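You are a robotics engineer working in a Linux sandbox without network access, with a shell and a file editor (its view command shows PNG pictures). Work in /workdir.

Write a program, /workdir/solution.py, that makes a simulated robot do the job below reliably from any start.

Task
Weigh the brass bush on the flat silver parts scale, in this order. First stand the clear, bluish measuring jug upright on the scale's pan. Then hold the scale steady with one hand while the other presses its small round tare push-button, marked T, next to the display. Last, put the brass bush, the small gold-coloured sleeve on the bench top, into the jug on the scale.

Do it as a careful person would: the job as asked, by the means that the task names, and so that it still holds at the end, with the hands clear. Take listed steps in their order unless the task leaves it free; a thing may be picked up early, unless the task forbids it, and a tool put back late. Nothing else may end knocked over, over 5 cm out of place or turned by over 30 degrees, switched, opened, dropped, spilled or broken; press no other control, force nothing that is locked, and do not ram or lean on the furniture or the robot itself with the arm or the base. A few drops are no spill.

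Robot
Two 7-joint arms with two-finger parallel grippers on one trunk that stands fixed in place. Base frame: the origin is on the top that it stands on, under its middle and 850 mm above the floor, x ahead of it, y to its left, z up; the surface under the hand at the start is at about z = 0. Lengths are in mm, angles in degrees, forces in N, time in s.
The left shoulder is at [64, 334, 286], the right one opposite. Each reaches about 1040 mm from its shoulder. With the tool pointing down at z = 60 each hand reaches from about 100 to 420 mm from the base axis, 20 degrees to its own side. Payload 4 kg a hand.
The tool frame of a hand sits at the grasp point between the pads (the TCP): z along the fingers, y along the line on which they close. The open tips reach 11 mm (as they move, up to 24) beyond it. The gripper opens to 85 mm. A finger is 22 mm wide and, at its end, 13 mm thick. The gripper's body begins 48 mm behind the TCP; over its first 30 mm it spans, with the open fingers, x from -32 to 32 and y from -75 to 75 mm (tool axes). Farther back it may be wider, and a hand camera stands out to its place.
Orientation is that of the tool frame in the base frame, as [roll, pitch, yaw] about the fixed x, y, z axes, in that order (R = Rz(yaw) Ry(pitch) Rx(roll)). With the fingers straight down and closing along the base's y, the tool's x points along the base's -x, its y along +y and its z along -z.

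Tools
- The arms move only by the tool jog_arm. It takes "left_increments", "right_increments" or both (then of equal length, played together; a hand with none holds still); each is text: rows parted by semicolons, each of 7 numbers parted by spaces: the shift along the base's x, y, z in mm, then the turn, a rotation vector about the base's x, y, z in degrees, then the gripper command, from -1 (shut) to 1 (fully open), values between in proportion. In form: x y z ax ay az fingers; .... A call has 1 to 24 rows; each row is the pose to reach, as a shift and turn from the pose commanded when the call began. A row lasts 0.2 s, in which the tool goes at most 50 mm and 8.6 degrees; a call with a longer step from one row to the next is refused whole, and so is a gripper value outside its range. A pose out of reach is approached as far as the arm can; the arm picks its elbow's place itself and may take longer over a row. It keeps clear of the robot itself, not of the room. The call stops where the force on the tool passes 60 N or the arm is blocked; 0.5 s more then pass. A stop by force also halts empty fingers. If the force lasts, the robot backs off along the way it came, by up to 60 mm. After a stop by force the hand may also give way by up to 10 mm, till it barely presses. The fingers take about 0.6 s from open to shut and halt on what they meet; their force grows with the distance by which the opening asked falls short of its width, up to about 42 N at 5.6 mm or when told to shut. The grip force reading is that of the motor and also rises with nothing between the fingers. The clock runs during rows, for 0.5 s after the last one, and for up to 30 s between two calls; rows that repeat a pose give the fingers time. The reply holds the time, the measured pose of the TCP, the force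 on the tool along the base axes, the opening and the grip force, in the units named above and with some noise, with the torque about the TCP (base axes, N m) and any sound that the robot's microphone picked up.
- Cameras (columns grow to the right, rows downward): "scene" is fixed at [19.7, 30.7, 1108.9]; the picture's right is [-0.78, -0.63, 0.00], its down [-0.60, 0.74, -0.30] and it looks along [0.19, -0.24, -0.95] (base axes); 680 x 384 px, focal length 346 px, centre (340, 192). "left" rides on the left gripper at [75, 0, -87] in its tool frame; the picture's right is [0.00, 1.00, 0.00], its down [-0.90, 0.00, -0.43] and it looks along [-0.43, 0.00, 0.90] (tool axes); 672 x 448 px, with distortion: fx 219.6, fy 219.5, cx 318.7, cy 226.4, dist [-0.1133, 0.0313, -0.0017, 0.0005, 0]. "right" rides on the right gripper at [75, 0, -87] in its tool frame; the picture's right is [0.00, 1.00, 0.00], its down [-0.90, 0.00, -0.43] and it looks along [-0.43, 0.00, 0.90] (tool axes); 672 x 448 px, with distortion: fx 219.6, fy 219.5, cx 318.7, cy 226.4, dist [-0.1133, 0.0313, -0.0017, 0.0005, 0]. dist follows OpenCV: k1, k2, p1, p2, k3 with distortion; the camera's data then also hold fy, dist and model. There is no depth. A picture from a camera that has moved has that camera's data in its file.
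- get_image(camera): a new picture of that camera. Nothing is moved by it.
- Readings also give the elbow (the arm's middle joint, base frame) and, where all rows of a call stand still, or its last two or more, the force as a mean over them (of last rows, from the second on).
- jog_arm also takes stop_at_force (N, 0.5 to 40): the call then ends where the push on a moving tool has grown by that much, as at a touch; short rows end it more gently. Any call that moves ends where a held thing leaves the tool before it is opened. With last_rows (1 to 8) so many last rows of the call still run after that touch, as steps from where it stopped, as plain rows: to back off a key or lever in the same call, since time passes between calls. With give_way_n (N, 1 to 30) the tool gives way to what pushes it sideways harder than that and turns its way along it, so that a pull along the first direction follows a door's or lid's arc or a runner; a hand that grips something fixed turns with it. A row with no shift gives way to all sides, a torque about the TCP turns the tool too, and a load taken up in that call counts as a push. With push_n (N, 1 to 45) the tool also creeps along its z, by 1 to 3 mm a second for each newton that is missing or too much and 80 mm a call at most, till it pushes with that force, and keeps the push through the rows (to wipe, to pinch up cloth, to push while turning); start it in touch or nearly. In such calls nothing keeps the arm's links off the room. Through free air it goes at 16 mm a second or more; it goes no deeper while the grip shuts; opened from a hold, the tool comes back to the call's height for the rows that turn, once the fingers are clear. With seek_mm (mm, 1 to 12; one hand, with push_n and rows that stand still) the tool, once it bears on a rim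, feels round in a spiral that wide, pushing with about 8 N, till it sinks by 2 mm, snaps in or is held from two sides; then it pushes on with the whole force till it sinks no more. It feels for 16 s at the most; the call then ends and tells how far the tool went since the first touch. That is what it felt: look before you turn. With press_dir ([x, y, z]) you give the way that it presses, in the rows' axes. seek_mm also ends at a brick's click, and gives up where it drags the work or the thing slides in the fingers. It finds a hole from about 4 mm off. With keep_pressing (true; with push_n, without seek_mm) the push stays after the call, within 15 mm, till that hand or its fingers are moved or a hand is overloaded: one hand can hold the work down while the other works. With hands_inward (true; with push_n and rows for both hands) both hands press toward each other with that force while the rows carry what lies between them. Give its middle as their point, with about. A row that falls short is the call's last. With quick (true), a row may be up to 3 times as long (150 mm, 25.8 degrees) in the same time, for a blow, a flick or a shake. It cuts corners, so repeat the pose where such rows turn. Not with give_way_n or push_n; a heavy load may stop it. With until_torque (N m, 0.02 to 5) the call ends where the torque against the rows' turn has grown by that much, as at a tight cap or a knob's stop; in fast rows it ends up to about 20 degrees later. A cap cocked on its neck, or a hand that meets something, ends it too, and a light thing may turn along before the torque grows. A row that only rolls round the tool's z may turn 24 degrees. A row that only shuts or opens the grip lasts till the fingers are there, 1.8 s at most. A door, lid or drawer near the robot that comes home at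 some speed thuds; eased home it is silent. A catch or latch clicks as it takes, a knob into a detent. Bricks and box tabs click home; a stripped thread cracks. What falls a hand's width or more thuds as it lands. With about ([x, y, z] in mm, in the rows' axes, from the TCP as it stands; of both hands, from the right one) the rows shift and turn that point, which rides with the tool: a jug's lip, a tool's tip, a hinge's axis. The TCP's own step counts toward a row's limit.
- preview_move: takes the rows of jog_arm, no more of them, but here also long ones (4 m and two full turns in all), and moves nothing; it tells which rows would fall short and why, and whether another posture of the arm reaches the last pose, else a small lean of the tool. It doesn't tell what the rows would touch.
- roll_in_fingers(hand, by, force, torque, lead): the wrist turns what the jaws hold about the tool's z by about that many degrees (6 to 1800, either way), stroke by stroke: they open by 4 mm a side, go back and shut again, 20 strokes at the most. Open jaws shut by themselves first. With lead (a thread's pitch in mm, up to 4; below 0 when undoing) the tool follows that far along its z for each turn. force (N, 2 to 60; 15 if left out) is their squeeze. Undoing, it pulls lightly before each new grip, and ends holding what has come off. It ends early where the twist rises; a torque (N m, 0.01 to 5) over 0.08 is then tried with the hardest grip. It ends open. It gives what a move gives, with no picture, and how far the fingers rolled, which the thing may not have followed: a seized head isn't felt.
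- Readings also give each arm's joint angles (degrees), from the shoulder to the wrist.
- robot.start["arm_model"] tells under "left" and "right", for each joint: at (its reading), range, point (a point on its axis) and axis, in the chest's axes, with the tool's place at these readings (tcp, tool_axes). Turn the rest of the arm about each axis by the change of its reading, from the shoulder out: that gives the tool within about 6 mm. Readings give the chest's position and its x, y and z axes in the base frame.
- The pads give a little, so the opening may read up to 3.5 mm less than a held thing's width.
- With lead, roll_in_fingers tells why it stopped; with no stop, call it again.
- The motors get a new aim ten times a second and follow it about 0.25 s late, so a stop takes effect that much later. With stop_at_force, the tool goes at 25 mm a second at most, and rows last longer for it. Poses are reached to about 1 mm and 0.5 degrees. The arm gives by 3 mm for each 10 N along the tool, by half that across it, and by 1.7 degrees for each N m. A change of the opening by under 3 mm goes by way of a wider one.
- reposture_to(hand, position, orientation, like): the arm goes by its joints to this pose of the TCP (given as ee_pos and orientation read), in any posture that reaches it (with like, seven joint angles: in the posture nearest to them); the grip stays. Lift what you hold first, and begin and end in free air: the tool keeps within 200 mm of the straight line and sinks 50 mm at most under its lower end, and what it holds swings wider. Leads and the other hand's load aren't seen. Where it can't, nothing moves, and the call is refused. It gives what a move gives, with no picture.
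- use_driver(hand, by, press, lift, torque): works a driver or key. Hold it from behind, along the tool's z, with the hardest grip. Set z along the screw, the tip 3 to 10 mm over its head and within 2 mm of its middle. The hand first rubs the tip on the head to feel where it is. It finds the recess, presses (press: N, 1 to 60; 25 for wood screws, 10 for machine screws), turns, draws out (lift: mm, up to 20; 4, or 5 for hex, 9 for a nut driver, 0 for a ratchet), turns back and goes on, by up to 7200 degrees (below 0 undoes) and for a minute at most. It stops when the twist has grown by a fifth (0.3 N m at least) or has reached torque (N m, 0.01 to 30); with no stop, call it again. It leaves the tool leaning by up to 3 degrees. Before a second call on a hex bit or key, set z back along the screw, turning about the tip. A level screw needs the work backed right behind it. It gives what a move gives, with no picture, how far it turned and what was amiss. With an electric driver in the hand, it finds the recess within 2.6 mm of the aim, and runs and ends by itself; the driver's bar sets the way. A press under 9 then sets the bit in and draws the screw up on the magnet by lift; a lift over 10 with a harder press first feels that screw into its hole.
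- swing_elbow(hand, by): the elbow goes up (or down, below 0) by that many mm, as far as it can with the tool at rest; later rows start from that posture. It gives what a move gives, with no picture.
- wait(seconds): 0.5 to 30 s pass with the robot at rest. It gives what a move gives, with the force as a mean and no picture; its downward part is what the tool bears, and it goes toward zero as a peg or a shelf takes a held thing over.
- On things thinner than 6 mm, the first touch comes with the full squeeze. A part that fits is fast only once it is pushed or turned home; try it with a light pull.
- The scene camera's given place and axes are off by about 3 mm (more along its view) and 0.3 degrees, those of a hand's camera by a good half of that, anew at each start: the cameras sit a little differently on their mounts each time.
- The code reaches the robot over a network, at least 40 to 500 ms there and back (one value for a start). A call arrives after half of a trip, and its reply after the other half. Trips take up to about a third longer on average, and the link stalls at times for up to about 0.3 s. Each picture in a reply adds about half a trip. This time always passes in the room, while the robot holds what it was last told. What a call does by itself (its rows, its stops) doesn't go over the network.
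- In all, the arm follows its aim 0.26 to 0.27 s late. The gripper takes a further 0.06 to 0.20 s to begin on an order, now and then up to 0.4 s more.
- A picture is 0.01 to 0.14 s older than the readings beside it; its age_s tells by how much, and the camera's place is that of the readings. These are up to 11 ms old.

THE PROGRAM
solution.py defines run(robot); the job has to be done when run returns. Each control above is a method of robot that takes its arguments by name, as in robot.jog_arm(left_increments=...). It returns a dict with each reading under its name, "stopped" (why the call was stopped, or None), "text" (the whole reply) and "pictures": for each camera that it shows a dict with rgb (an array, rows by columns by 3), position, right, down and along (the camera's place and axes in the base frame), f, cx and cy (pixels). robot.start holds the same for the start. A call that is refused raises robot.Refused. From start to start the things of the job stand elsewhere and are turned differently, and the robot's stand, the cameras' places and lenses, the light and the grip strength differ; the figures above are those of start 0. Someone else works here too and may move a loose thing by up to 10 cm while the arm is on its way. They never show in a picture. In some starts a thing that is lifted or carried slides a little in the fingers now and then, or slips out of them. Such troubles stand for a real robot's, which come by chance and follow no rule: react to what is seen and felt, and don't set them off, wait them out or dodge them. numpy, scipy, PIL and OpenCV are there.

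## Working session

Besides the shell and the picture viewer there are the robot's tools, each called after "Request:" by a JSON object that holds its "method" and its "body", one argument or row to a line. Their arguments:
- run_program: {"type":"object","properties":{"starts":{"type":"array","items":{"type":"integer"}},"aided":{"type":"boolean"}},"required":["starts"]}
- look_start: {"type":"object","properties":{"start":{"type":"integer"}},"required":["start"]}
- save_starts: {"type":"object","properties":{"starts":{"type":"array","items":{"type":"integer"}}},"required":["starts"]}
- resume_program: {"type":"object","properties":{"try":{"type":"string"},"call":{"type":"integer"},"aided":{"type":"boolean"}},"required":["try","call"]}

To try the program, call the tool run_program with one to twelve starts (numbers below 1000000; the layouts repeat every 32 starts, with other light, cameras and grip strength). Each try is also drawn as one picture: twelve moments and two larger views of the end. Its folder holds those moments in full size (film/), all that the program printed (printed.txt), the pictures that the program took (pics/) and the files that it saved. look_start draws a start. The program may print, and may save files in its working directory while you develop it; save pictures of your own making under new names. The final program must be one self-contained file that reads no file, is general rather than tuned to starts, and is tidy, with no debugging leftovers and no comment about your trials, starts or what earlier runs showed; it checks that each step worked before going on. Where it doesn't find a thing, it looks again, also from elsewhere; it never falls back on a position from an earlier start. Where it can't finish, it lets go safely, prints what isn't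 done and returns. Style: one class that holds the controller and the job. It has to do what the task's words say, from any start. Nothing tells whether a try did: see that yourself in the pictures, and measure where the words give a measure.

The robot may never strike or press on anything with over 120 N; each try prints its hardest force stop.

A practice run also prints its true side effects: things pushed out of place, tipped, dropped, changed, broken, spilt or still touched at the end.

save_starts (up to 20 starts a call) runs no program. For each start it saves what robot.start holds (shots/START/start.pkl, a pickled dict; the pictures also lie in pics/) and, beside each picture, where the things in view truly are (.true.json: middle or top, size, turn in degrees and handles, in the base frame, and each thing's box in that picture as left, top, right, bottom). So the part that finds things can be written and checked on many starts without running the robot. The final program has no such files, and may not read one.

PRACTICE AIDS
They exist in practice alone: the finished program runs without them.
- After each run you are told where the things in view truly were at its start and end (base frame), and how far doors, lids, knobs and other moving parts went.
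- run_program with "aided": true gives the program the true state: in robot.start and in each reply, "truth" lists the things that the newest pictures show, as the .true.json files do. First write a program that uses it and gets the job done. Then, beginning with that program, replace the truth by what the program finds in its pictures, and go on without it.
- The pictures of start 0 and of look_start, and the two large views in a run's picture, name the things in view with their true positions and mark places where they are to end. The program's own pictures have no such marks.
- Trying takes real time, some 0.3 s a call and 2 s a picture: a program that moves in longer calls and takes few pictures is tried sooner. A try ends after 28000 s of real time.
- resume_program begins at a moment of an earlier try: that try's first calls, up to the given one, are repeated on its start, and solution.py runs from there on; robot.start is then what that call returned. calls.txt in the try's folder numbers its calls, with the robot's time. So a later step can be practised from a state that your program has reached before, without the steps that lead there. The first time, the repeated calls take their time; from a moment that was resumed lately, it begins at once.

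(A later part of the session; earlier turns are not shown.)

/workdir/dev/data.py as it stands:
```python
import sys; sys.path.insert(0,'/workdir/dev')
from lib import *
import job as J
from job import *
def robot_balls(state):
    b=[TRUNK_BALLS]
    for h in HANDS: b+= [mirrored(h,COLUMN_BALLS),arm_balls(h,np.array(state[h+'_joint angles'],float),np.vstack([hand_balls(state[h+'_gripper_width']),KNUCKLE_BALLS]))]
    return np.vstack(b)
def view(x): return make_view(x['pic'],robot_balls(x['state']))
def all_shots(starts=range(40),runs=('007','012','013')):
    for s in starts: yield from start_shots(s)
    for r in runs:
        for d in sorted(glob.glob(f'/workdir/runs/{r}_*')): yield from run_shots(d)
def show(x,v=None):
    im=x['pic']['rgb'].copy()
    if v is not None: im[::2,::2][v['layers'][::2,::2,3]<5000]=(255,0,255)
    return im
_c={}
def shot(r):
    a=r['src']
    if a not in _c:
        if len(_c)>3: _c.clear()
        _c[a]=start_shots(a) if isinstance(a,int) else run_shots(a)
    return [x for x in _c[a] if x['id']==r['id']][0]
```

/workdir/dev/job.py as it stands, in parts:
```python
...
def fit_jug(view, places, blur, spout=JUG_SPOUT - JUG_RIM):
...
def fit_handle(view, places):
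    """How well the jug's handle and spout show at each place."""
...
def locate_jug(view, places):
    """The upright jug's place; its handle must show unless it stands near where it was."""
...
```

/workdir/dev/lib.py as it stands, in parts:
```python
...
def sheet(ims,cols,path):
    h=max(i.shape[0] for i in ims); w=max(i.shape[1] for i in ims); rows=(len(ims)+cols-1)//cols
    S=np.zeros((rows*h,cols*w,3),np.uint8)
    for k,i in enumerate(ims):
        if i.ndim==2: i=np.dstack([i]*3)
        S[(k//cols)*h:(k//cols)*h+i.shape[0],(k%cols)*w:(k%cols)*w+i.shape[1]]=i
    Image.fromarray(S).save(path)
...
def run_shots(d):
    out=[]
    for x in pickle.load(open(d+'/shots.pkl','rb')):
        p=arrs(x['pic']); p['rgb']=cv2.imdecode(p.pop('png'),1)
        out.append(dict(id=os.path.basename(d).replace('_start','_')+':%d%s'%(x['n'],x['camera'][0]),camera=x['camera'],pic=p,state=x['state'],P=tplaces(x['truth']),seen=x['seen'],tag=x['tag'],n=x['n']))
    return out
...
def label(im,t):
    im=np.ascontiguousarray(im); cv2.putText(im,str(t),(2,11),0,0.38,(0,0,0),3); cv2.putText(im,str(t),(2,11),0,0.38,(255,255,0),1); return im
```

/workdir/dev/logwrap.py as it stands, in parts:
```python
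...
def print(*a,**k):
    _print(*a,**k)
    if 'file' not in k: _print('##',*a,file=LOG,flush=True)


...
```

```bash
cd /workdir; cut -c1-190 runs/017_start150/log.txt | grep -v ' pic ' | sed -n '50,200p'; echo ======; cut -c1-420 runs/017_start158/log.txt | grep -v ' pic ' | grep -B8 -A8 REFUSED
```

```text
55 t130 jog l [382 -458 44] q [52 74 -20 46 -23 31 64] F [0 0 2] w 0.0 touch {'heard': 'click'}
56 t132 jog l [382 -458 53] q [52 73 -20 46 -23 32 63] F [-1 0 0] w 0.0  
57 wait 
58 t137 jog r [364 -587 45] q [-52 53 1 86 -17 72 -19] F [0 0 -1] w 0.0  
59 t138 jog l [382 -457 78] q [52 70 -19 46 -22 34 61] F [0 1 1] w 0.0  
60 t140 jog r [363 -587 77] q [-52 50 1 86 -17 76 -20] F [0 0 1] w 0.0  
   display True
   spot ['scale', 'jug', 'bush'] ['scene', 'left', 'right'] True {'scale': [287, -506, 0, 81], 'jug': [271, -503, 18, -15], 'bush': [251, -716, 0, 0]} lost []
65 t147 jog r [363 -587 76] q [-52 50 1 86 -17 76 -20] F [0 0 0] w 62.5  
66 t150 rep l [382 -458 326] q [56 62 -12 18 -17 67 42] dq=1 F [0 0 -1] w 0.0  
67 t153 rep l [621 70 389] q [16 31 -5 53 -10 79 52] dq=1 F [0 0 0] w 0.0  
68 t156 rep l [345 462 397] q [-19 0 6 90 0 90 61] dq=5 F [0 1 0] w 0.0  
69 t158 rep r [362 -588 324] q [-47 25 4 75 -13 99 -30] dq=1 F [0 0 0] w 62.5  
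70 t160 rep r [250 -717 311] q [-66 24 4 76 -8 90 -34] dq=3 F [0 0 0] w 62.5  
71 t163 rep r [250 -716 91] q [-68 38 1 97 -9 55 -30] dq=0 F [0 0 1] w 62.5  
   spot ['bush'] ['right'] True {'bush': [249, -716, 0, 0]} lost []
73 t166 jog r [249 -716 68] q [-68 40 1 98 -10 52 -29] F [0 0 0] w 62.5  
   spot ['bush'] ['right'] True {'bush': [248, -716, 0, 0]} lost []
75 t169 jog r [249 -716 31] q [-69 44 1 100 -10 46 -28] F [-1 0 0] w 62.5  
   spot ['bush'] ['right'] True {'bush': [248, -716, 0, 0]} lost []
77 t172 jog r [249 -717 32] q [-69 44 1 100 -10 46 -28] F [0 -1 0] w 30.0  
78 t173 jog r [248 -716 77] q [-68 39 2 98 -10 52 -29] F [0 0 -1] w 30.0  
79 t177 rep r [256 -649 229] q [-62 19 3 99 -8 70 -36] dq=1 F [-1 1 0] w 0.3 STOP stopped (right hand): the held thing left the tool; the commanded pose is now the measured 
## Setback: the bush slipped out of the right hand.
   spot ['scale', 'jug', 'bush'] ['scene', 'left', 'right'] True {'scale': [286, -507, 0, 81], 'jug': [271, -505, 18, 171], 'bush': [187, -697, 0, 0]} lost []
83 t185 jog r [256 -649 229] q [-62 19 3 99 -8 70 -36] F [0 -1 0] w 62.0  
84 t188 rep r [187 -697 91] q [-70 29 1 115 -1 36 -63] dq=1 F [0 -1 0] w 62.0  
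   spot ['bush'] ['right'] True {'bush': [191, -687, 0, 0]} lost []
86 t190 jog r [191 -686 69] q [-70 31 0 118 0 31 -65] F [2 0 -1] w 62.0  
   spot ['bush'] ['right'] True {'bush': [192, -686, 0, 0]} lost []
88 t193 jog r [191 -687 31] q [-70 36 0 119 0 25 -64] F [0 0 0] w 62.0  
   spot ['bush'] ['right'] True {'bush': [192, -690, 0, 0]} lost []
90 t196 jog r [192 -688 34] q [-70 36 0 119 -1 25 -64] F [1 0 4] w 32.2  
91 t197 jog r [192 -687 76] q [-69 30 1 118 -1 32 -64] F [-1 0 0] w 0.2  
## Setback: the bush slipped out of the right hand.
92 t198 jog r [192 -686 76] q [-69 30 1 118 -1 32 -64] F [0 0 0] w 0.2 STOP stopped in row 1 (right hand): the held thing left the tool; the commanded pose is now the 
93 t199 jog r [192 -686 92] q [-69 28 1 117 -1 35 -64] F [-1 0 1] w 0.2  
   spot ['scale', 'jug', 'bush'] ['scene', 'left', 'right'] True {'scale': [286, -507, 0, 81], 'jug': [271, -505, 18, 171], 'bush': [177, -692, 0, 0]} lost []
97 t206 jog r [192 -686 92] q [-69 28 1 117 -1 35 -64] F [0 0 0] w 62.0  
98 t207 rep r [177 -692 91] q [-73 28 -1 116 0 35 -63] dq=0 F [1 1 0] w 62.0  
   spot ['bush'] ['right'] True {'bush': [177, -692, 0, 0]} lost []
100 t210 jog r [177 -692 70] q [-73 31 0 118 0 31 -63] F [0 0 -1] w 62.0  
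   spot ['bush'] ['right'] True {'bush': [179, -691, 0, 0]} lost []
102 t213 jog r [180 -692 30] q [-71 36 0 119 0 25 -64] F [0 0 0] w 62.0  
   spot ['bush'] ['right'] False {'bush': [179, -691, 0, 0]} lost []
104 t216 jog r [180 -691 32] q [-71 36 0 119 0 25 -64] F [1 -1 1] w 32.2  
105 t217 jog r [179 -691 76] q [-72 30 -1 117 2 33 -65] F [0 0 -1] w 32.2  
106 t221 rep r [208 -635 231] q [-69 11 -3 110 -2 61 -57] dq=1 F [-1 0 -2] w 32.2  
107 t222 rep r [228 -595 231] q [-66 8 -5 113 -3 62 -54] dq=4 F [0 -1 -1] w 32.2  
108 t224 rep r [275 -500 231] q [-49 5 -1 117 -9 64 -47] dq=1 F [0 1 0] w 32.2  
   spot ['jug'] ['right'] True {'jug': [270, -504, 18, 168]} lost []
110 t226 jog r [274 -500 223] q [-48 6 -1 118 -9 62 -50] F [0 0 -2] w 32.2  
111 t231 jog r [275 -500 111] q [-49 19 -1 129 -13 38 -44] F [0 0 -1] w 32.2  
112 t232 jog r [275 -500 111] q [-49 19 -1 129 -13 38 -44] F [0 1 0] w 37.2  
113 t234 jog r [275 -500 111] q [-49 19 -1 129 -13 38 -44] F [1 0 1] w 9.2  
114 t236 jog r [275 -501 232] q [-47 5 1 118 -9 64 -50] F [0 0 0] w 9.2  
   spot ['scale', 'jug', 'bush'] ['scene', 'left', 'right'] False {'scale': [288, -506, 0, 81], 'jug': [271, -504, 18, 165], 'bush': [274, -500, 18, 33]} lost ['bush']
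118 t243 rep r [274 -425 333] q [-25 -10 0 111 0 79 -65] dq=0 F [1 0 0] w 9.2  
## lookout right scale+jug+bush
   spot ['bush'] ['right', 'scene'] False {'bush': [274, -500, 18, 33]} lost ['bush']
121 t248 rep r [318 -271 334] q [7 -6 -5 107 -1 79 -102] dq=5 F [0 1 0] w 9.2  
122 t251 rep r [250 -105 333] q [36 -2 -13 103 0 78 -139] dq=13 F [0 0 0] w 9.2  
## lookout right bush
   spot ['bush'] ['right', 'scene'] False {'bush': [274, -500, 18, 33]} lost ['bush']
125 t255 rep r [358 -265 365] q [17 -1 5 97 0 84 -139] dq=11 F [0 0 0] w 9.2  
126 t258 rep r [346 -461 397] q [-2 -1 23 91 0 90 -139] dq=23 F [0 0 1] w 9.2  
127 t260 rep l [250 255 333] q [21 -15 0 114 0 81 69] dq=0 F [0 0 0] w 0.0  
## lookout left bush
   spot ['bush'] ['left', 'scene'] False {'bush': [274, -500, 18, 33]} lost ['bush']
130 t265 rep l [345 462 397] q [-14 0 11 90 0 90 69] dq=11 F [0 0 0] w 0.0  
131 t268 rep r [295 -560 333] q [-35 3 10 99 0 79 -134] dq=10 F [1 -1 0] w 9.2  
## lookout right bush
   spot ['bush'] ['right', 'scene'] True {'bush': [268, -486, 18, 0]} lost []
134 t271 rep l [345 462 397] q [-14 0 11 90 0 90 69] dq=11 F [1 1 0] w 0.0  
135 t273 rep r [346 -461 397] q [-24 0 1 90 0 90 -135] dq=1 F [0 0 1] w 9.2  
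## Done.
======
49 t110 jog r [321 -173 47] q [20 40 -1 113 -12 50 -15] F [0 0 2] w 0.0  
50 t111 jog l [120 -216 75] q [89 62 -37 98 -89 -86 28] F [0 0 0] w 0.0  
51 t112 jog r [322 -174 76] q [20 36 -1 112 -12 54 -16] F [-1 0 0] w 0.0  
   display None
   display None
54 t120 rep l [103 -174 186] q [70 42 -54 97 -113 -78 54] dq=0 F [0 0 0] w 0.0  
55 t121 rep l [102 -174 327] q [68 33 -60 83 -122 -90 71] dq=1 F [0 1 0] w 0.0  
56 t125 rep l [389 1 580] q [32 -16 -30 109 -115 -37 52] dq=0 F [1 0 0] w 0.0  
57 reposture_to REFUSED it found no way there; nothing moved {'hand': 'left', 'position': [258.501615926004, 263.14675746500706, 694.6631272324532], 'orientation': [65.49921784403558, -19.13234270141321, 85.6790921600083], 'like': [-3.3535635218165076, -63.629777211833954, 0.47777800447910934, 134.99358555245496, -108.41080128459197, 16.05556284386232, 33.80887497967161]}
## Setback: a move was refused: it found no way there; nothing moved.
   spot ['scale', 'jug', 'bush'] ['scene', 'left', 'right'] False {'scale': [205, -148, 0, 284], 'jug': [218, -144, 18, -78], 'bush': [99, 179, 0, 0]} lost []
61 t135 rep l [122 -157 327] q [62 32 -64 87 -121 -90 70] dq=2 F [0 0 0] w 0.0  
62 t136 rep l [104 -174 185] q [69 44 -57 97 -111 -79 54] dq=1 F [-1 0 1] w 0.0  
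63 t138 rep l [121 -217 76] q [88 62 -37 98 -88 -86 28] dq=2 F [1 -1 0] w 0.0  
   spot ['scale'] ['right'] True {'scale': [205, -148, 0, 284]} lost []
## rear hold
65 t141 jog r [320 -172 56] q [20 39 -1 113 -12 51 -16] F [0 0 0] w 0.0  
```

```bash
cd /workdir; grep -h -r "slipped" runs/*/printed.txt | sort | uniq -c; grep -l "jug slipped" runs/*/printed.txt; grep -c . /dev/null; ls runs | wc -l; cut -c1-190 runs/017_start150/log.txt | grep -v ' pic ' | sed -n '1,50p'
```

```text
      7 Setback: the bush slipped out of the left hand.
      5 Setback: the bush slipped out of the right hand.
      2 Setback: the jug slipped out of the right hand.
runs/013_start16/printed.txt
0
47
   spot ['scale', 'jug', 'bush'] ['scene', 'left', 'right'] True {'scale': [286, -504, 0, 81], 'jug': [201, -14, 0, -135], 'bush': [248, -714, 0, 0]} lost []
4 t7 jog r [307 -448 444] q [-42 -5 -14 86 -1 99 -152] F [0 0 0] w 48.3  
5 t10 rep l [500 253 428] q [9 19 -2 61 1 100 135] dq=1 F [0 0 0] w 85.3  
6 t13 rep l [345 462 398] q [-17 0 8 90 0 90 135] dq=7 F [1 0 0] w 85.3  
7 t16 rep r [371 -244 384] q [-2 2 -15 90 -2 88 -155] dq=7 F [0 0 0] w 48.3  
8 t19 rep r [256 -29 317] q [52 9 -2 96 -4 78 -158] dq=1 F [0 0 0] w 48.3  
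9 t21 rep r [256 -29 207] q [52 15 -2 109 -4 57 -156] dq=2 F [1 0 -1] w 48.3  
   spot ['jug'] ['right'] True {'jug': [202, -14, 0, -132]} lost []
11 t24 jog r [257 -29 185] q [52 17 -2 112 -4 53 -156] F [0 0 -1] w 48.3  
   spot ['jug'] ['right'] True {'jug': [117, -3, 0, -132]} lost []
## Setback: the jug is not where it was seen before.
13 t26 jog r [257 -30 207] q [52 15 -2 109 -4 57 -156] F [1 1 1] w 48.3  
   spot ['scale', 'jug', 'bush'] ['scene', 'left', 'right'] True {'scale': [286, -504, 0, 81], 'jug': [117, -3, 0, -132], 'bush': [248, -714, 0, 0]} lost []
17 t35 rep r [257 -29 318] q [52 8 -2 95 -4 78 -158] dq=0 F [0 -1 0] w 48.3  
18 t43 rep r [159 -41 317] q [55 -1 -11 106 -4 74 -18] dq=11 F [0 0 -1] w 48.3  
19 t45 rep r [159 -42 207] q [64 6 -3 121 -5 52 -16] dq=2 F [0 0 0] w 48.3  
   spot ['jug'] ['right'] True {'jug': [119, 0, 0, -132]} lost []
21 t48 jog r [161 -39 185] q [64 9 -3 123 -5 47 -15] F [1 0 0] w 48.3  
   spot ['jug'] ['right'] True {'jug': [119, 0, 0, -132]} lost []
23 t52 jog r [162 -38 133] q [66 15 0 127 -7 36 -13] F [-1 0 0] w 48.3  
   spot ['jug'] ['right'] True {'jug': [120, 0, 0, -132]} lost []
25 t54 jog r [162 -38 133] q [66 15 0 127 -6 36 -14] F [0 0 1] w 5.1  
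26 t56 jog r [161 -37 186] q [66 9 0 122 -5 48 -16] F [0 0 -2] w 5.1  
27 t60 rep r [216 -38 446] q [59 2 2 79 -4 98 -10] dq=1 F [-1 1 -2] w 5.1  
28 t63 rep r [351 -195 446] q [38 2 18 80 -4 100 8] dq=16 F [0 0 -2] w 5.1  
29 t66 rep r [364 -395 446] q [18 1 34 81 -4 101 26] dq=33 F [0 0 -2] w 5.1  
30 t71 rep r [258 -558 445] q [-2 -1 51 82 -3 102 43] dq=50 F [0 0 -2] w 5.1  
31 t74 rep r [259 -556 185] q [-52 11 1 120 -4 52 46] dq=0 F [-1 0 -2] w 4.5  
   spot ['scale'] ['right'] True {'scale': [288, -504, 0, 81]} lost []
33 t76 jog r [262 -558 185] q [-52 11 1 120 -4 52 46] F [0 0 -1] w 5.3  
34 t80 jog r [262 -557 151] q [-51 15 1 123 -4 45 46] F [-1 -1 0] w 5.3 touch 
   spot ['scale'] ['right'] True {'scale': [288, -504, 0, 81]} lost []
36 t83 jog r [262 -557 151] q [-51 15 1 123 -4 45 46] F [0 0 0] w 34.6  
37 t85 jog r [262 -557 224] q [-50 7 1 116 -4 60 45] F [0 0 1] w 34.6  
   spot ['scale', 'jug', 'bush'] ['scene', 'left', 'right'] True {'scale': [288, -504, 0, 81], 'jug': [273, -501, 18, -18], 'bush': [251, -714, 0, 0]} lost []
41 t95 jog l [346 461 398] q [-17 0 7 90 0 90 135] F [1 0 0] w 0.0  
42 t96 jog r [261 -556 223] q [-50 7 1 116 -4 60 45] F [-1 1 1] w 0.0  
43 t100 rep l [616 67 386] q [19 30 -1 55 -10 78 89] dq=1 F [-1 0 0] w 0.0  
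44 t103 rep l [384 -455 326] q [56 60 -10 20 -20 66 43] dq=2 F [0 -1 0] w 0.0  
45 t106 rep l [384 -455 78] q [52 70 -19 47 -23 34 62] dq=3 F [1 -1 0] w 0.0  
46 t108 rep r [261 -556 330] q [-50 1 2 101 -3 80 43] dq=0 F [0 0 -1] w 0.0  
47 t112 rep r [382 -600 328] q [-47 29 3 69 -13 102 -32] dq=1 F [-1 0 1] w 0.0  
48 t115 rep r [365 -582 76] q [-52 49 1 87 -17 75 -20] dq=0 F [0 0 0] w 0.0  
   spot ['scale'] ['right'] True {'scale': [287, -506, 0, 80]} lost []
50 t118 jog r [363 -586 56] q [-52 52 1 87 -17 73 -19] F [0 0 1] w 0.0  
51 t121 jog r [363 -587 44] q [-52 53 1 86 -17 72 -19] F [-1 0 1] w 0.0 touch 
52 t123 jog r [363 -587 44] q [-52 53 1 86 -17 72 -18] F [-1 1 9] w 0.0  
   spot ['scale'] ['left'] True {'scale': [287, -506, 0, 81]} lost []
54 t126 jog l [382 -458 54] q [52 73 -19 46 -23 32 63] F [0 -1 0] w 0.0  
55 t130 jog l [382 -458 44] q [52 74 -20 46 -23 31 64] F [0 0 2] w 0.0 touch {'heard': 'click'}
```

```bash
cd /workdir; cat > dev/t11.py <<'EOF'
from data import *
S=run_shots('runs/017_start150'); ims=[]
for x in S:
    if x['n'] in (38,39,40,62,63,64):
        v=view(x); known=np.array([271,-503,18,172.])
        P={'scale':np.array([288,-504,0,81.]),'jug':known}
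        r=locate_jug(v,P); print(x['n'],x['camera'],r)
        t=np.c_[np.tile(known[:3],(12,1)),np.arange(-188,170,30)]
        print('  handle',fit_handle(v,t).round(2)); print('  jug',fit_jug(v,t,2).round(2))
        ims.append(label(show(x,v),x['id']))
sheet(ims,3,'dev/a.png')
EOF
export OMP_NUM_THREADS=1 OPENBLAS_NUM_THREADS=1; python3 dev/t11.py
```

```text
38 scene [ 270.5 -503.7   18.   168. ]
  handle [0.81 0.19 0.15 0.08 0.1  0.   0.16 0.   0.21 0.13 0.   0.  ]
  jug [0.71 0.67 0.67 0.67 0.65 0.63 0.65 0.61 0.67 0.64 0.61 0.64]
39 left None
  handle [0.08 0.08 0.08 0.08 0.08 0.08 0.08 0.08 0.08 0.08 0.08 0.08]
  jug [0. 0. 0. 0. 0. 0. 0. 0. 0. 0. 0. 0.]
40 right [ 272.7 -501.2   18.   -18. ]
  handle [0.15 0.   0.18 0.04 0.08 0.11 0.46 0.   0.05 0.01 0.02 0.1 ]
  jug [0.64 0.57 0.59 0.63 0.6  0.62 0.6  0.55 0.47 0.48 0.54 0.59]
62 scene [ 270.5 -503.5   18.   168. ]
  handle [0.8  0.19 0.23 0.27 0.1  0.   0.15 0.   0.1  0.05 0.   0.  ]
  jug [0.71 0.67 0.67 0.67 0.66 0.64 0.66 0.62 0.62 0.63 0.62 0.65]
63 left [ 271.3 -502.8   18.   171. ]
  handle [0.15 0.15 0.08 0.08 0.16 0.08 0.17 0.1  0.08 0.08 0.08 0.08]
  jug [0.82 0.82 0.82 0.82 0.82 0.82 0.82 0.82 0.82 0.82 0.82 0.8 ]
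64 right None
  handle [0.08 0.08 0.08 0.08 0.08 0.08 0.08 0.08 0.08 0.08 0.08 0.08]
  jug [0.36 0.36 0.36 0.36 0.36 0.36 0.36 0.36 0.36 0.36 0.36 0.36]
```

View /workdir/dev/a.png

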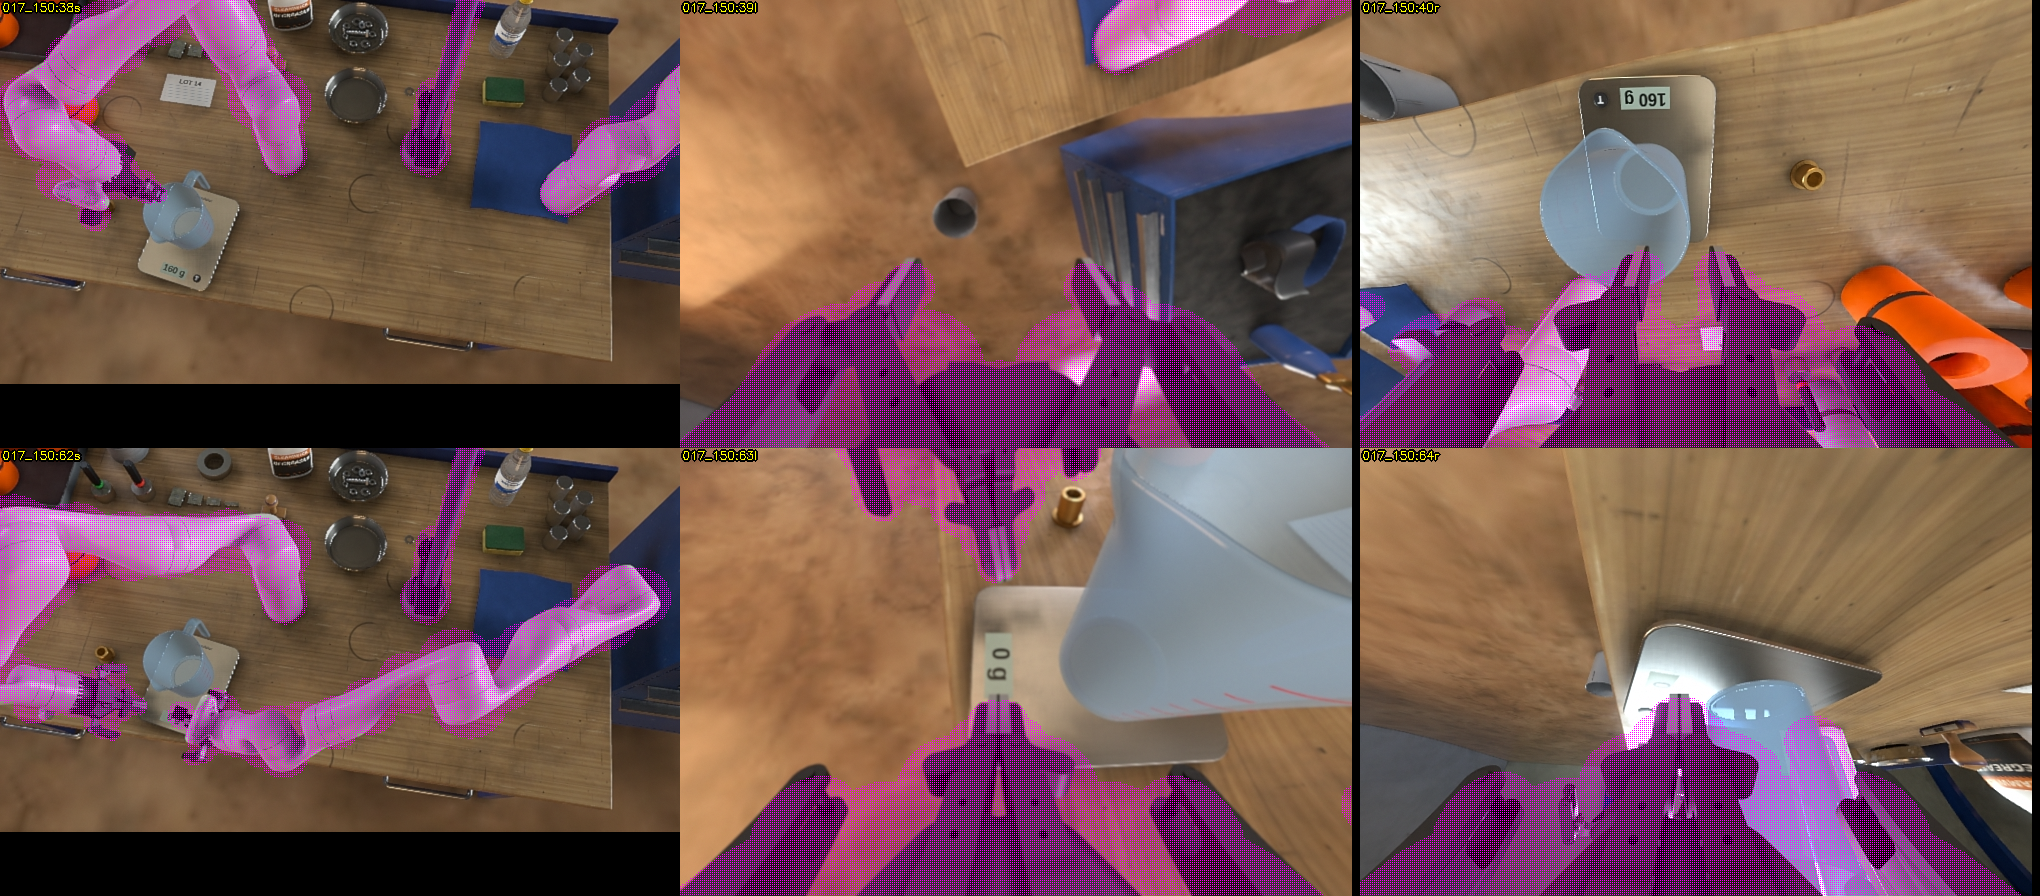

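```bash
cd /workdir; cat dev/fake.py dev/fake2.py dev/ev2.py dev/rep2.py; cat src/b_kin.py
```

```text
"""Offline kinematic stand-in for the robot, to test the planner."""
import sys,time,io,contextlib; sys.path.insert(0,'/workdir/dev')
from lib import *
import job as J
from data import view
from scipy.spatial.transform import Rotation
class Refused(Exception): pass
class Fake:
    Refused=Refused
    def __init__(s,q,places):
        s.q={h:np.array(q[h],float) for h in J.HANDS}; s.w={h:85. for h in J.HANDS}; s.P={k:v.copy() for k,v in places.items()}; s.held={}; s.F={h:0 for h in J.HANDS}; s.t=0; s.log=[]; s.start=s.reply()
    def reply(s,stopped=None,**kw):
        r=dict(stopped=stopped,t=s.t,**kw)
        for h in J.HANDS:
            p,R=J.tool_frame(h,s.q[h]); r[h+'_ee_pos']=p; r[h+'_orientation']=Rotation.from_matrix(R).as_euler('xyz',degrees=True); r[h+'_joint angles']=s.q[h].copy(); r[h+'_gripper_width']=s.w[h]; r[h+'_contact_force']=[0,0,s.F[h]]
            if h in s.held:
                n,o,Ro=s.held[h]; s.P[n]=np.append(p+R@o,J.bearing((R@Ro)[:,0]))
        return r
    def wait(s,seconds): s.t+=seconds; return s.reply()
    def reposture_to(s,hand,position,orientation,like):
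        s.t+=0.9+np.abs(s.q[hand]-like).max()/20; s.q[hand]=np.array(like); s.F[hand]=0; s.log.append((hand,s.q[hand])); return s.reply()
    def jog_arm(s,**kw):
        h='left' if 'left_increments' in kw else 'right'
        rows=np.array([[float(v) for v in r.split()] for r in kw[h+'_increments'].split(';')]); s.t+=0.7+0.2*len(rows)
        assert np.linalg.norm(np.diff(np.vstack([np.zeros(7),rows])[:,:3],axis=0),axis=1).max()<=50 and len(rows)<=24
        p,R=J.tool_frame(h,s.q[h]); stopped=None; extra={}
        if 'push_n' in kw: s.F[h]=kw['push_n']
        elif np.abs(rows[:,:6]).max()>0: s.F[h]=0
        for r in rows:
            pose=J.pose_from(p+r[:3],Rotation.from_rotvec(r[3:6],degrees=True).as_matrix()@R)
            if 'stop_at_force' in kw:
                tip=J.hand_balls(0)[-5]; low=(pose[:3]+J.pose_axes(pose)@[-11*np.sign(pose[5]),0,24])[2]
                if h in s.held and s.held[h][0]=='jug' and pose[2]<133+(18 if J.apart(s.P['jug'],s.P['scale'])<80 else 0): stopped='touch'; break
                if s.w[h]<1 and low<18: stopped='touch'; extra={'heard':'click'}; break
            q=J.nudge_arm(h,pose,s.q[h])
            if not J.joint_room(q)>0: break
            s.q[h]=q
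        s.reply()
        want=(rows[-1,6]+1)*42.5; p,R=J.tool_frame(h,s.q[h])
        if h in s.held:
            if want>s.w[h]:
                n=s.held.pop(h)[0]; s.w[h]=want; s.P[n][2]=18 if J.apart(s.P[n],s.P['scale'])<80 else 0
        else:
            s.w[h]=want
            if want<1 and np.abs(rows[:,:6]).max()==0:
                for n,w,ok in (('jug',5,abs(J.apart(p,s.P['jug'])-57)<5 and abs(p[2]-s.P['jug'][2]-133)<8),('bush',29,J.apart(p,s.P['bush'])<5 and p[2]<60)):
                    if ok: s.w[h]=w; s.held[h]=(n,R.T@(s.P[n][:3]-p),R.T@J.turn(2,s.P[n][3]))
        s.log.append((h,s.q[h]))
        return s.reply(stopped,**extra)
class Off(J.BushWeigher):
    views=None
    def spot(s,names,cams):
        for n in names:
            if not any(v[0]==n for v in s.robot.held.values()): s.places[n]=s.robot.P[n].copy(); s.lost.discard(n)
        if s.clutter_distance is None:
            s.notes=[]; s.clutter_distance=np.full(J.CELLS.shape[:3],300.)
            if s.views: s.note_clutter(s.views)
        return True
    def display_is_zero(s): return True
    def note(s,tag,hand,touch=None):
        q=s.joints(hand); g=s.clearance(hand,s.arm(hand),s.arm(s.other(hand)),touch); s.notes.append(f"{tag}:{hand[0]} {s.pose(hand)[5]:.0f},{J.joint_room(q):.0f},{g:.0f}")
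    def low_route(s,h,g):
        r=super().low_route(h,g); s.lr.append(r[0]); return r
    def carry(s,*a):
        s.lr=[]; r=super().carry(*a); s.notes.append('c%.0f'%min(s.lr)); return r
    def forget_load(s,hand):
        s.note('put',hand,('jug',62)); super().forget_load(hand)
    def pick_up(s,name,plan,*a,**k):
        super().pick_up(name,plan,*a,**k); s.note(name,plan[0])
    def hold_scale(s,hand,pose): super().hold_scale(hand,pose); s.note('hold' if J.within_thing(s.places['scale'],pose[:3])[1]<0 else 'REAR',hand)
    def press_button(s,hand,pose): super().press_button(hand,pose); s.note('press',hand)
def places_of(s):
    T=truth(s); a=T['parts scale']; b=T['brass bush']; j=T['measuring jug']
    return dict(scale=np.array([*a['centre'][:2],0,a['yaw']],float),bush=np.array([*b['centre'][:2],0,0],float),jug=np.array([*(np.array(j['centre'])-14.5*J.heading(j['yaw']))[:2],0,j['yaw']],float))
def trial(tag,q,P,quiet=False,views=None):
    r=Fake(q,P); t=time.process_time(); o=Off(r); o.views=views; out=io.StringIO()
    with contextlib.redirect_stdout(out): o.run()
    txt=out.getvalue().replace('\n',' ')
    if not quiet or txt!='Done. ': print(tag,f'cpu{time.process_time()-t:.0f} t{r.t:.0f} n{len(r.log)}',' | '.join(o.notes),txt[:160],flush=True)
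    return r,txt
if __name__=='__main__':
    for s in (eval(sys.argv[1]) if len(sys.argv)>1 else range(32)):
        d=start(s); trial(s,{h:d[h+'_joint angles'] for h in J.HANDS},places_of(s),views=[view(x) for x in start_shots(s)] if len(sys.argv)>2 else None)
"""planner test: true clearance to clutter, optional person moves"""
from fake import *
import clut
from multiprocessing import Pool
mode=sys.argv[1]; N=int(sys.argv[2]) if len(sys.argv)>2 else 0
def moved(s,P,rng):
    for _ in range(200):
        Q={k:v.copy() for k,v in P.items()}; n=rng.choice(list(Q)); Q[n]+=[*(rng.uniform(50,100)*J.heading(rng.uniform(0,360))),rng.uniform(-10,10)]
        x,y=J.combinations(np.linspace(-85,85,6),np.linspace(-110,110,7))
        B={'scale':np.c_[J.on_thing(Q['scale'],np.c_[x,y,0*x+9]),0*x+3],'jug':J.placed(J.JUG_BALLS,Q['jug'][:3],J.turn(2,Q['jug'][3])),'bush':np.array([[*Q['bush'][:2],16,20]])}
        fixed=np.vstack([J.TRUNK_BALLS,J.COLUMN_BALLS,J.mirrored('right',J.COLUMN_BALLS)]+[B[k] for k in B if k!=n])
        if J.gaps(B[n],fixed).min()>25 and clut.true_gap(s,B[n])[0]>20 and clut.within_thing(clut.F[s],Q[n][:3])[0]>(0 if n=='scale' else -40): return Q,n
    return P,'-'
class Rec(Off):
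    def follow(s,hand,corners):
        path=J.joint_path([s.joints(hand),s.joints(hand),*corners]); s.chk(hand,path,'go'); super().follow(hand,corners)
    def jog(s,hand,rows,**k):
        r=super().jog(hand,rows,**k); s.chk(hand,s.joints(hand)[None],'jog'); return r
    def chk(s,hand,path,tag):
        g=clut.true_gap(s.layout,J.arm_balls(hand,path,s.tool(hand))); s.worst=min(s.worst,(round(g[0]),g[1],tag,s.steps_done,s.load[hand] is not None))
def one(a):
    s,k=a; d=start(s); P=places_of(s); n='-'
    if k: P,n=moved(s,P,np.random.default_rng(s*100+k))
    r=Fake({h:d[h+'_joint angles'] for h in J.HANDS},P); o=Rec(r); o.layout=s; o.worst=(999,); o.views=[view(x) for x in start_shots(s)] if mode=='v' else None
    if k and o.views:
        o.places=places_of(s); o.lost=set(); o.note_clutter(o.views); o.notes=[]
    out=io.StringIO()
    with contextlib.redirect_stdout(out): o.run()
    return s,k,n,o.worst,out.getvalue().replace('\n',' '),o.notes,r.t
if __name__=='__main__':
    R=Pool(2).map(one,[(s,k) for s in range(32) for k in (range(1,N+1) if N else [0])],1)
    print('gaps',sorted(r[3][0] for r in R)[:40],'rear',sum(any('REAR' in n for n in r[5]) for r in R),'of',len(R))
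    for r in R:
        if r[3][0]<20 or r[4]!='Done. ': print(*r[:4],r[4][:170],' | '.join(r[5])[:200])
from data import *
from multiprocessing import Pool
what=sys.argv[1].split(',')
def job(a):
    out=[]; rng=np.random.default_rng(1)
    for x in (start_shots(a) if isinstance(a,int) else run_shots(a)):
        v=view(x); P=x['P']
        for n in what:
            if n not in P or P[n][2]>25: continue
            for mode in ('none','same','moved'):
                if mode!='none' and x['camera']!='scene' and x['tag']=='parked': continue
                K={} if n=='scale' or 'scale' not in P else {'scale':P['scale']}
                if mode=='same': K[n]=P[n]+[*(rng.uniform(0,10)*heading(rng.uniform(0,360))),rng.uniform(-3,3)]
                if mode=='moved': K[n]=P[n]+[*(rng.uniform(40,100)*heading(rng.uniform(0,360))),rng.uniform(-10,10)]
                f=LOCATORS[n](v,K)
                out.append(dict(id=x['id'],src=a,tag=x['tag'],cam=x['camera'],name=n,mode=mode,P=P[n],K=K.get(n),f=f,dist=np.linalg.norm(v['position']-P[n][:3])))
    return out
if __name__=='__main__':
    runs=sys.argv[2].split(',') if len(sys.argv)>2 else ['007','012','013']
    A=(list(range(32)) if len(sys.argv)<=2 else [])+[d for r in runs for d in sorted(glob.glob(f'/workdir/runs/{r}_*'))]
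    R=sum(Pool(2).map(job,A,1),[])
    for n in what: pickle.dump([r for r in R if r['name']==n],open(f'/workdir/dev/ev2_{n}.pkl','wb'))
from data import *
np.set_printoptions(precision=1,suppress=True,linewidth=200)
for n in sys.argv[1].split(','):
    R=pickle.load(open(f'dev/ev2_{n}.pkl','rb')); print('=====',n,len(R)); G={}; W=[]
    for r in R:
        k=('S' if r['cam']=='scene' else 'H')+' '+str(r['tag'] if r['cam']!='scene' or r['tag']=='start' else 'run')
        e=(np.nan,np.nan) if r['f'] is None else (apart(r['f'],r['P']),abs(wrap(r['f'][3]-r['P'][3])) if n!='bush' else 0)
        G.setdefault(k,{}).setdefault(r['mode'],[]).append(e)
        if e[0]>(22 if r['dist']>450 else 10) or e[1]>(6 if n=='scale' else 25): W.append(f"{r['id']} {r['tag']} {r['mode']} d{r['dist']:.0f} e{e[0]:.0f} y{e[1]:.0f}")
    for k in sorted(G):
        t='%-13s'%k
        for m,a in G[k].items():
            a=np.array(a); ok=np.isfinite(a[:,0]); t+=f" | {m} {ok.sum()}/{len(a)}"+(' e%.0f/%.0f y%.0f/%.0f'%(*np.percentile(a[ok,0],[50,100]),*np.percentile(a[ok,1],[50,100])) if ok.any() else '')
        print(t)
    print(len(W),'wrong:','; '.join(W[:int(sys.argv[2]) if len(sys.argv)>2 else 30]))

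# ---------------------------------------------------------------- the robot's shape
# The left arm, stretched upward; the right arm is its mirror image.
MIRROR = {"left": np.array([1.0, 1.0, 1.0]), "right": np.array([1.0, -1.0, 1.0])}
SHOULDER = np.array([60.0, 330.0, 285.7])
ROBOT_FEET = np.array([SHOULDER, np.zeros(3), SHOULDER * MIRROR["right"]])
JOINT_STEPS = np.array([[0, 0, 0], [0, 0, 0], [0, 11.8, 210.4], [0, 0, 210.4],
                        [0, -12.8, 208.4], [0, 0, 105.9], [0, -0.3, 309.5]])
UPPER_ARM, FOREARM, WRIST_TO_TCP = 420.8, 314.3, 309.5
JOINT_LOW = np.array([-175.0, -126, -175, 2, -175, -117, -175])
JOINT_HIGH = np.array([175.0, 126, 175, 145, 175, 117, 175])
TIP_REACH, TIP_HALF_WIDTH, KNUCKLE_SETBACK, FULL_OPENING = 24.0, 11.0, 27.0, 85.0
TIP_HALF_EDGE, HAND_CAMERA = 10.0, np.array([75.0, 0.0, -87.0])

# Balls that cover an arm: link, then x, y, z and radius in that link's frame.
ARM_BALLS = np.array([
    [1, 0, 18, 85, 56], [1, 0, 12, 150, 52], [2, 0, 0, 0, 52], [2, 0, 0, 65, 52],
    [2, 0, 8, 135, 56], [2, 0, 18, 210, 56], [2, 0, -34, 210, 56],
    [3, 0, -34, 75, 46], [3, 0, -20, 145, 44], [4, 0, 0, 0, 42], [4, 0, -8, 55, 44],
    [4, 0, 18, 106, 46], [4, 0, -18, 106, 46], [5, 0, 10, 55, 44], [5, 0, 0, 105, 43]])
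UPPER_ARM_BALLS = 7
# Balls that cover the gripper's body and its cameras, in the tool frame.
PALM_BALLS = np.array([
    [0, 0, -170, 44], [50, 24, -182, 33], [50, -24, -182, 33], [0, 0, -128, 43],
    [-38, 0, -135, 22], [0, 0, -90, 42], [0, 44, -78, 27], [0, -44, -78, 27], [78, 0, -94, 25]])
KNUCKLE_BALLS = np.array([[0, 66, -45, 14], [0, -66, -45, 14], [0, 62, -65, 16], [0, -62, -65, 16]])
BODY_BALLS = len(ARM_BALLS) + len(PALM_BALLS)

ARM_STYLES = np.array(list(itertools.product((0, -15, 15, -35, 35), (1, -1), (1, -1))))
PARKED = np.array([-25.0, 0, 0, 90, 0, 90, 0])


def ball_chain(start, end, radius, spacing=None):
    """Balls (x, y, z, radius) along a line."""
    count = int(np.linalg.norm(np.subtract(end, start)) / (spacing or radius)) + 2
    return np.c_[np.linspace(start, end, count), np.full(count, radius)]


TRUNK_BALLS = np.vstack(
    [[[0, 0, 15, 60], [-135, 0, 830, 95]],
     ball_chain((45, 0, 85), (-100, 0, 95), 44, 36),
     ball_chain((-10, 0, 120), (-155, 0, 740), 24, 28)])
COLUMN_BALLS = np.vstack([ball_chain((60, 330, 20), (60, 330, 200), 54, 46),
                          [[60, 352, 280, 58], [60, 310, 280, 58]]])


def mirrored(hand, balls):
    return balls * np.append(MIRROR[hand], 1.0)


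def hand_balls(opening):
    """Balls that cover the gripper at this opening, in the tool frame."""
    half, ahead = opening / 2, TIP_REACH - 13 * (opening / FULL_OPENING) ** 3
    fingers = [[0, side * y, z, r] for side in (1, -1) for y, z, r in (
        (half + 4, ahead - 13, 13), (half + 8, ahead - 34, 17), (half + 18, ahead - 55, 21),
        (38 + half / 2, -52, 19), (half / 2 + 6, -48, 23))]
    return np.vstack([PALM_BALLS, fingers])


# ---------------------------------------------------------------- geometry and kinematics
def turn(axis, degrees):
    """Rotation matrices about the coordinate axis 0, 1 or 2."""
    angle = np.radians(degrees)
    i, j = (axis + 1) % 3, (axis + 2) % 3
    matrix = np.zeros(np.shape(angle) + (3, 3))
    matrix[..., axis, axis] = 1
    matrix[..., i, i] = matrix[..., j, j] = np.cos(angle)
    matrix[..., j, i] = np.sin(angle)
    matrix[..., i, j] = -matrix[..., j, i]
    return matrix


def apply(matrix, vector):
    return np.einsum("...ij,...j->...i", matrix, vector)


def unit(vector):
    return vector / np.maximum(np.linalg.norm(vector, axis=-1, keepdims=True), 1e-9)


def wrap(degrees):
    return (degrees + 180.0) % 360.0 - 180.0


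def heading(degrees):
    """Level unit vectors."""
    return turn(2, degrees)[..., 0]


def bearing(vector):
    return np.degrees(np.arctan2(vector[..., 1], vector[..., 0]))


def make_pose(position, yaw, tilt=0.0, lean=0.0):
    """Tool poses as x, y, z, yaw, tilt, lean.

    The fingers point down with the hand's camera toward yaw; lean swings them toward that
    side, tilt swings them along the line on which they close.
    """
    position = np.asarray(position, float)
    return np.stack(np.broadcast_arrays(*np.moveaxis(position, -1, 0), yaw, tilt, lean), -1)


def pose_axes(pose):
    return (turn(2, pose[..., 3]) @ turn(0, pose[..., 4]) @ turn(1, -pose[..., 5])
            @ np.diag([1.0, -1.0, -1.0]))


def pose_from(position, axes):
    yaw, tilt, lean = Rotation.from_matrix(axes * [1, -1, -1]).as_euler("ZXY", degrees=True).T
    return make_pose(position, yaw, tilt, -lean)


def raised(pose, height):
    return pose + np.multiply.outer(height, [0, 0, 1.0, 0, 0, 0])


def placed(balls, position, axes):
    """Balls given in a frame, for one or many poses of that frame."""
    centres = balls[:, :3] @ np.swapaxes(axes, -1, -2) + np.asarray(position)[..., None, :]
    radii = np.broadcast_to(balls[:, 3:], centres.shape[:-1] + (1,))
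    return np.concatenate([centres, radii], -1)


def gaps(balls, others):
    """Distance from each ball to the nearest of the others."""
    centres, targets = balls[..., :3], np.swapaxes(others[..., :3], -1, -2)
    squared = ((centres ** 2).sum(-1)[..., None] - 2 * centres @ targets
               + (targets ** 2).sum(-2)[..., None, :])
    return (np.sqrt(np.maximum(squared, 0)) - others[..., None, :, 3]).min(-1) - balls[..., 3]


def link_frames(joints):
    """Origins and axes of the left arm's links; the last is the tool frame."""
    angles = joints * [-1, 1, 1, 1, 1, 1, 1] + [0, 0, 0, 0, 0, 0, 180]
    origin, axes, frames = SHOULDER, np.eye(3), []
    for k, step in enumerate(JOINT_STEPS):
        origin = origin + axes @ step
        axes = axes @ turn(1 if k % 2 else 2, angles[..., k])
        frames.append((origin, axes))
    return frames


def mirrored_frame(hand, position, axes):
    return position * MIRROR[hand], axes * np.outer(MIRROR[hand], MIRROR[hand])


def tool_frame(hand, joints):
    return mirrored_frame(hand, *link_frames(joints)[-1])


def arm_balls(hand, joints, tool):
    """Balls that cover the moving arm, followed by the given balls of the tool frame."""
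    frames = link_frames(joints)
    parts = [placed(ARM_BALLS[ARM_BALLS[:, 0] == k, 1:], *frames[k]) for k in range(1, 6)]
    parts.append(placed(mirrored(hand, tool), *frames[6]))
    return mirrored(hand, np.concatenate(parts, -2))


def zyz_angles(matrix, sign):
    """Angles a, b, c of Rz(a) Ry(b) Rz(c), with b of the given sign."""
    first = np.arctan2(sign * matrix[..., 1, 2], sign * matrix[..., 0, 2])
    last = np.arctan2(sign * matrix[..., 2, 1], -sign * matrix[..., 2, 0])
    return np.degrees([first, sign * np.arccos(np.clip(matrix[..., 2, 2], -1, 1)), last])


def solve_arm(hand, pose, style):
    """Joint angles for tool poses, NaN where there are none.

    A style is the elbow's swing from its highest place and the signs of joints 2 and 6.
    """
    position, axes = mirrored_frame(hand, pose[..., :3], pose_axes(pose))
    swing, shoulder_sign, wrist_sign = np.moveaxis(np.asarray(style, float), -1, 0)
    swing = np.radians(swing)[..., None]
    wrist = position - WRIST_TO_TCP * axes[..., 2] - SHOULDER
    for _ in range(3):
        span = np.linalg.norm(wrist, axis=-1)
        cosine = (span ** 2 - UPPER_ARM ** 2 - FOREARM ** 2) / (2 * UPPER_ARM * FOREARM)
        bend = np.arccos(np.clip(cosine, -1, 1))
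        lift = np.arctan2(FOREARM * np.sin(bend), UPPER_ARM + FOREARM * np.cos(bend))[..., None]
        along = unit(wrist)
        side = unit(np.cross(UP, along))
        outward = np.cos(swing) * np.cross(along, side) + np.sin(swing) * side
        upper = np.cos(lift) * along + np.sin(lift) * outward
        hinge = np.cross(outward, along)
        elbow_axes = np.stack([np.cross(hinge, upper), hinge, upper], -1)
        q1, q2, q3 = zyz_angles(elbow_axes, shoulder_sign)
        q4 = np.broadcast_to(np.degrees(bend), q1.shape)
        rest = np.swapaxes(elbow_axes @ turn(1, q4), -1, -2) @ axes @ turn(2, 180.0)
        joints = np.stack([-q1, q2, q3, q4, *zyz_angles(rest, wrist_sign)], -1)
        miss = position - link_frames(joints)[-1][0]
        wrist = wrist + miss
    return np.where(np.linalg.norm(miss, axis=-1, keepdims=True) < 4.0, joints, np.nan)


def nudge_arm(hand, pose, joints):
    """Joint angles for tool poses, found near the given ones; NaN where there are none."""
    position, axes = mirrored_frame(hand, pose[..., :3], pose_axes(pose))
    for _ in range(7):
        frames = link_frames(joints)
        tcp, facing = frames[-1]
        spins = [frame[..., 1 if k % 2 else 2] * (1 if k else -1)
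                 for k, (_, frame) in enumerate(frames)]
        jacobian = np.stack([np.concatenate([np.cross(spin, tcp - origin), 300 * spin], -1)
                             for spin, (origin, _) in zip(spins, frames)], -1)
        miss = np.concatenate([position - tcp, 150 * np.cross(facing, axes, axis=-2).sum(-1)], -1)
        transposed = np.swapaxes(jacobian, -1, -2)
        step = transposed @ np.linalg.solve(jacobian @ transposed + 100 * np.eye(6), miss[..., None])
        joints = joints + np.clip(np.degrees(step[..., 0]), -20, 20)
    return np.where(np.linalg.norm(miss, axis=-1, keepdims=True) < 2.0, joints, np.nan)


def joint_path(corners, step=3.0):
    """Closely spaced postures on straight lines through the given ones."""
    return np.vstack([np.linspace(a, b, int(np.abs(b - a).max() / step) + 2)
                      for a, b in zip(corners[:-1], corners[1:])])


def combinations(*values):
    """All combinations of the given values, as one array for each."""
    return np.array(list(itertools.product(*values)), float).T


def joint_room(joints):
    """Degrees left to the nearest joint limit."""
    room = np.minimum(joints - JOINT_LOW, JOINT_HIGH - joints).min(-1)
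    return np.nan_to_num(room, nan=-1.0)
```

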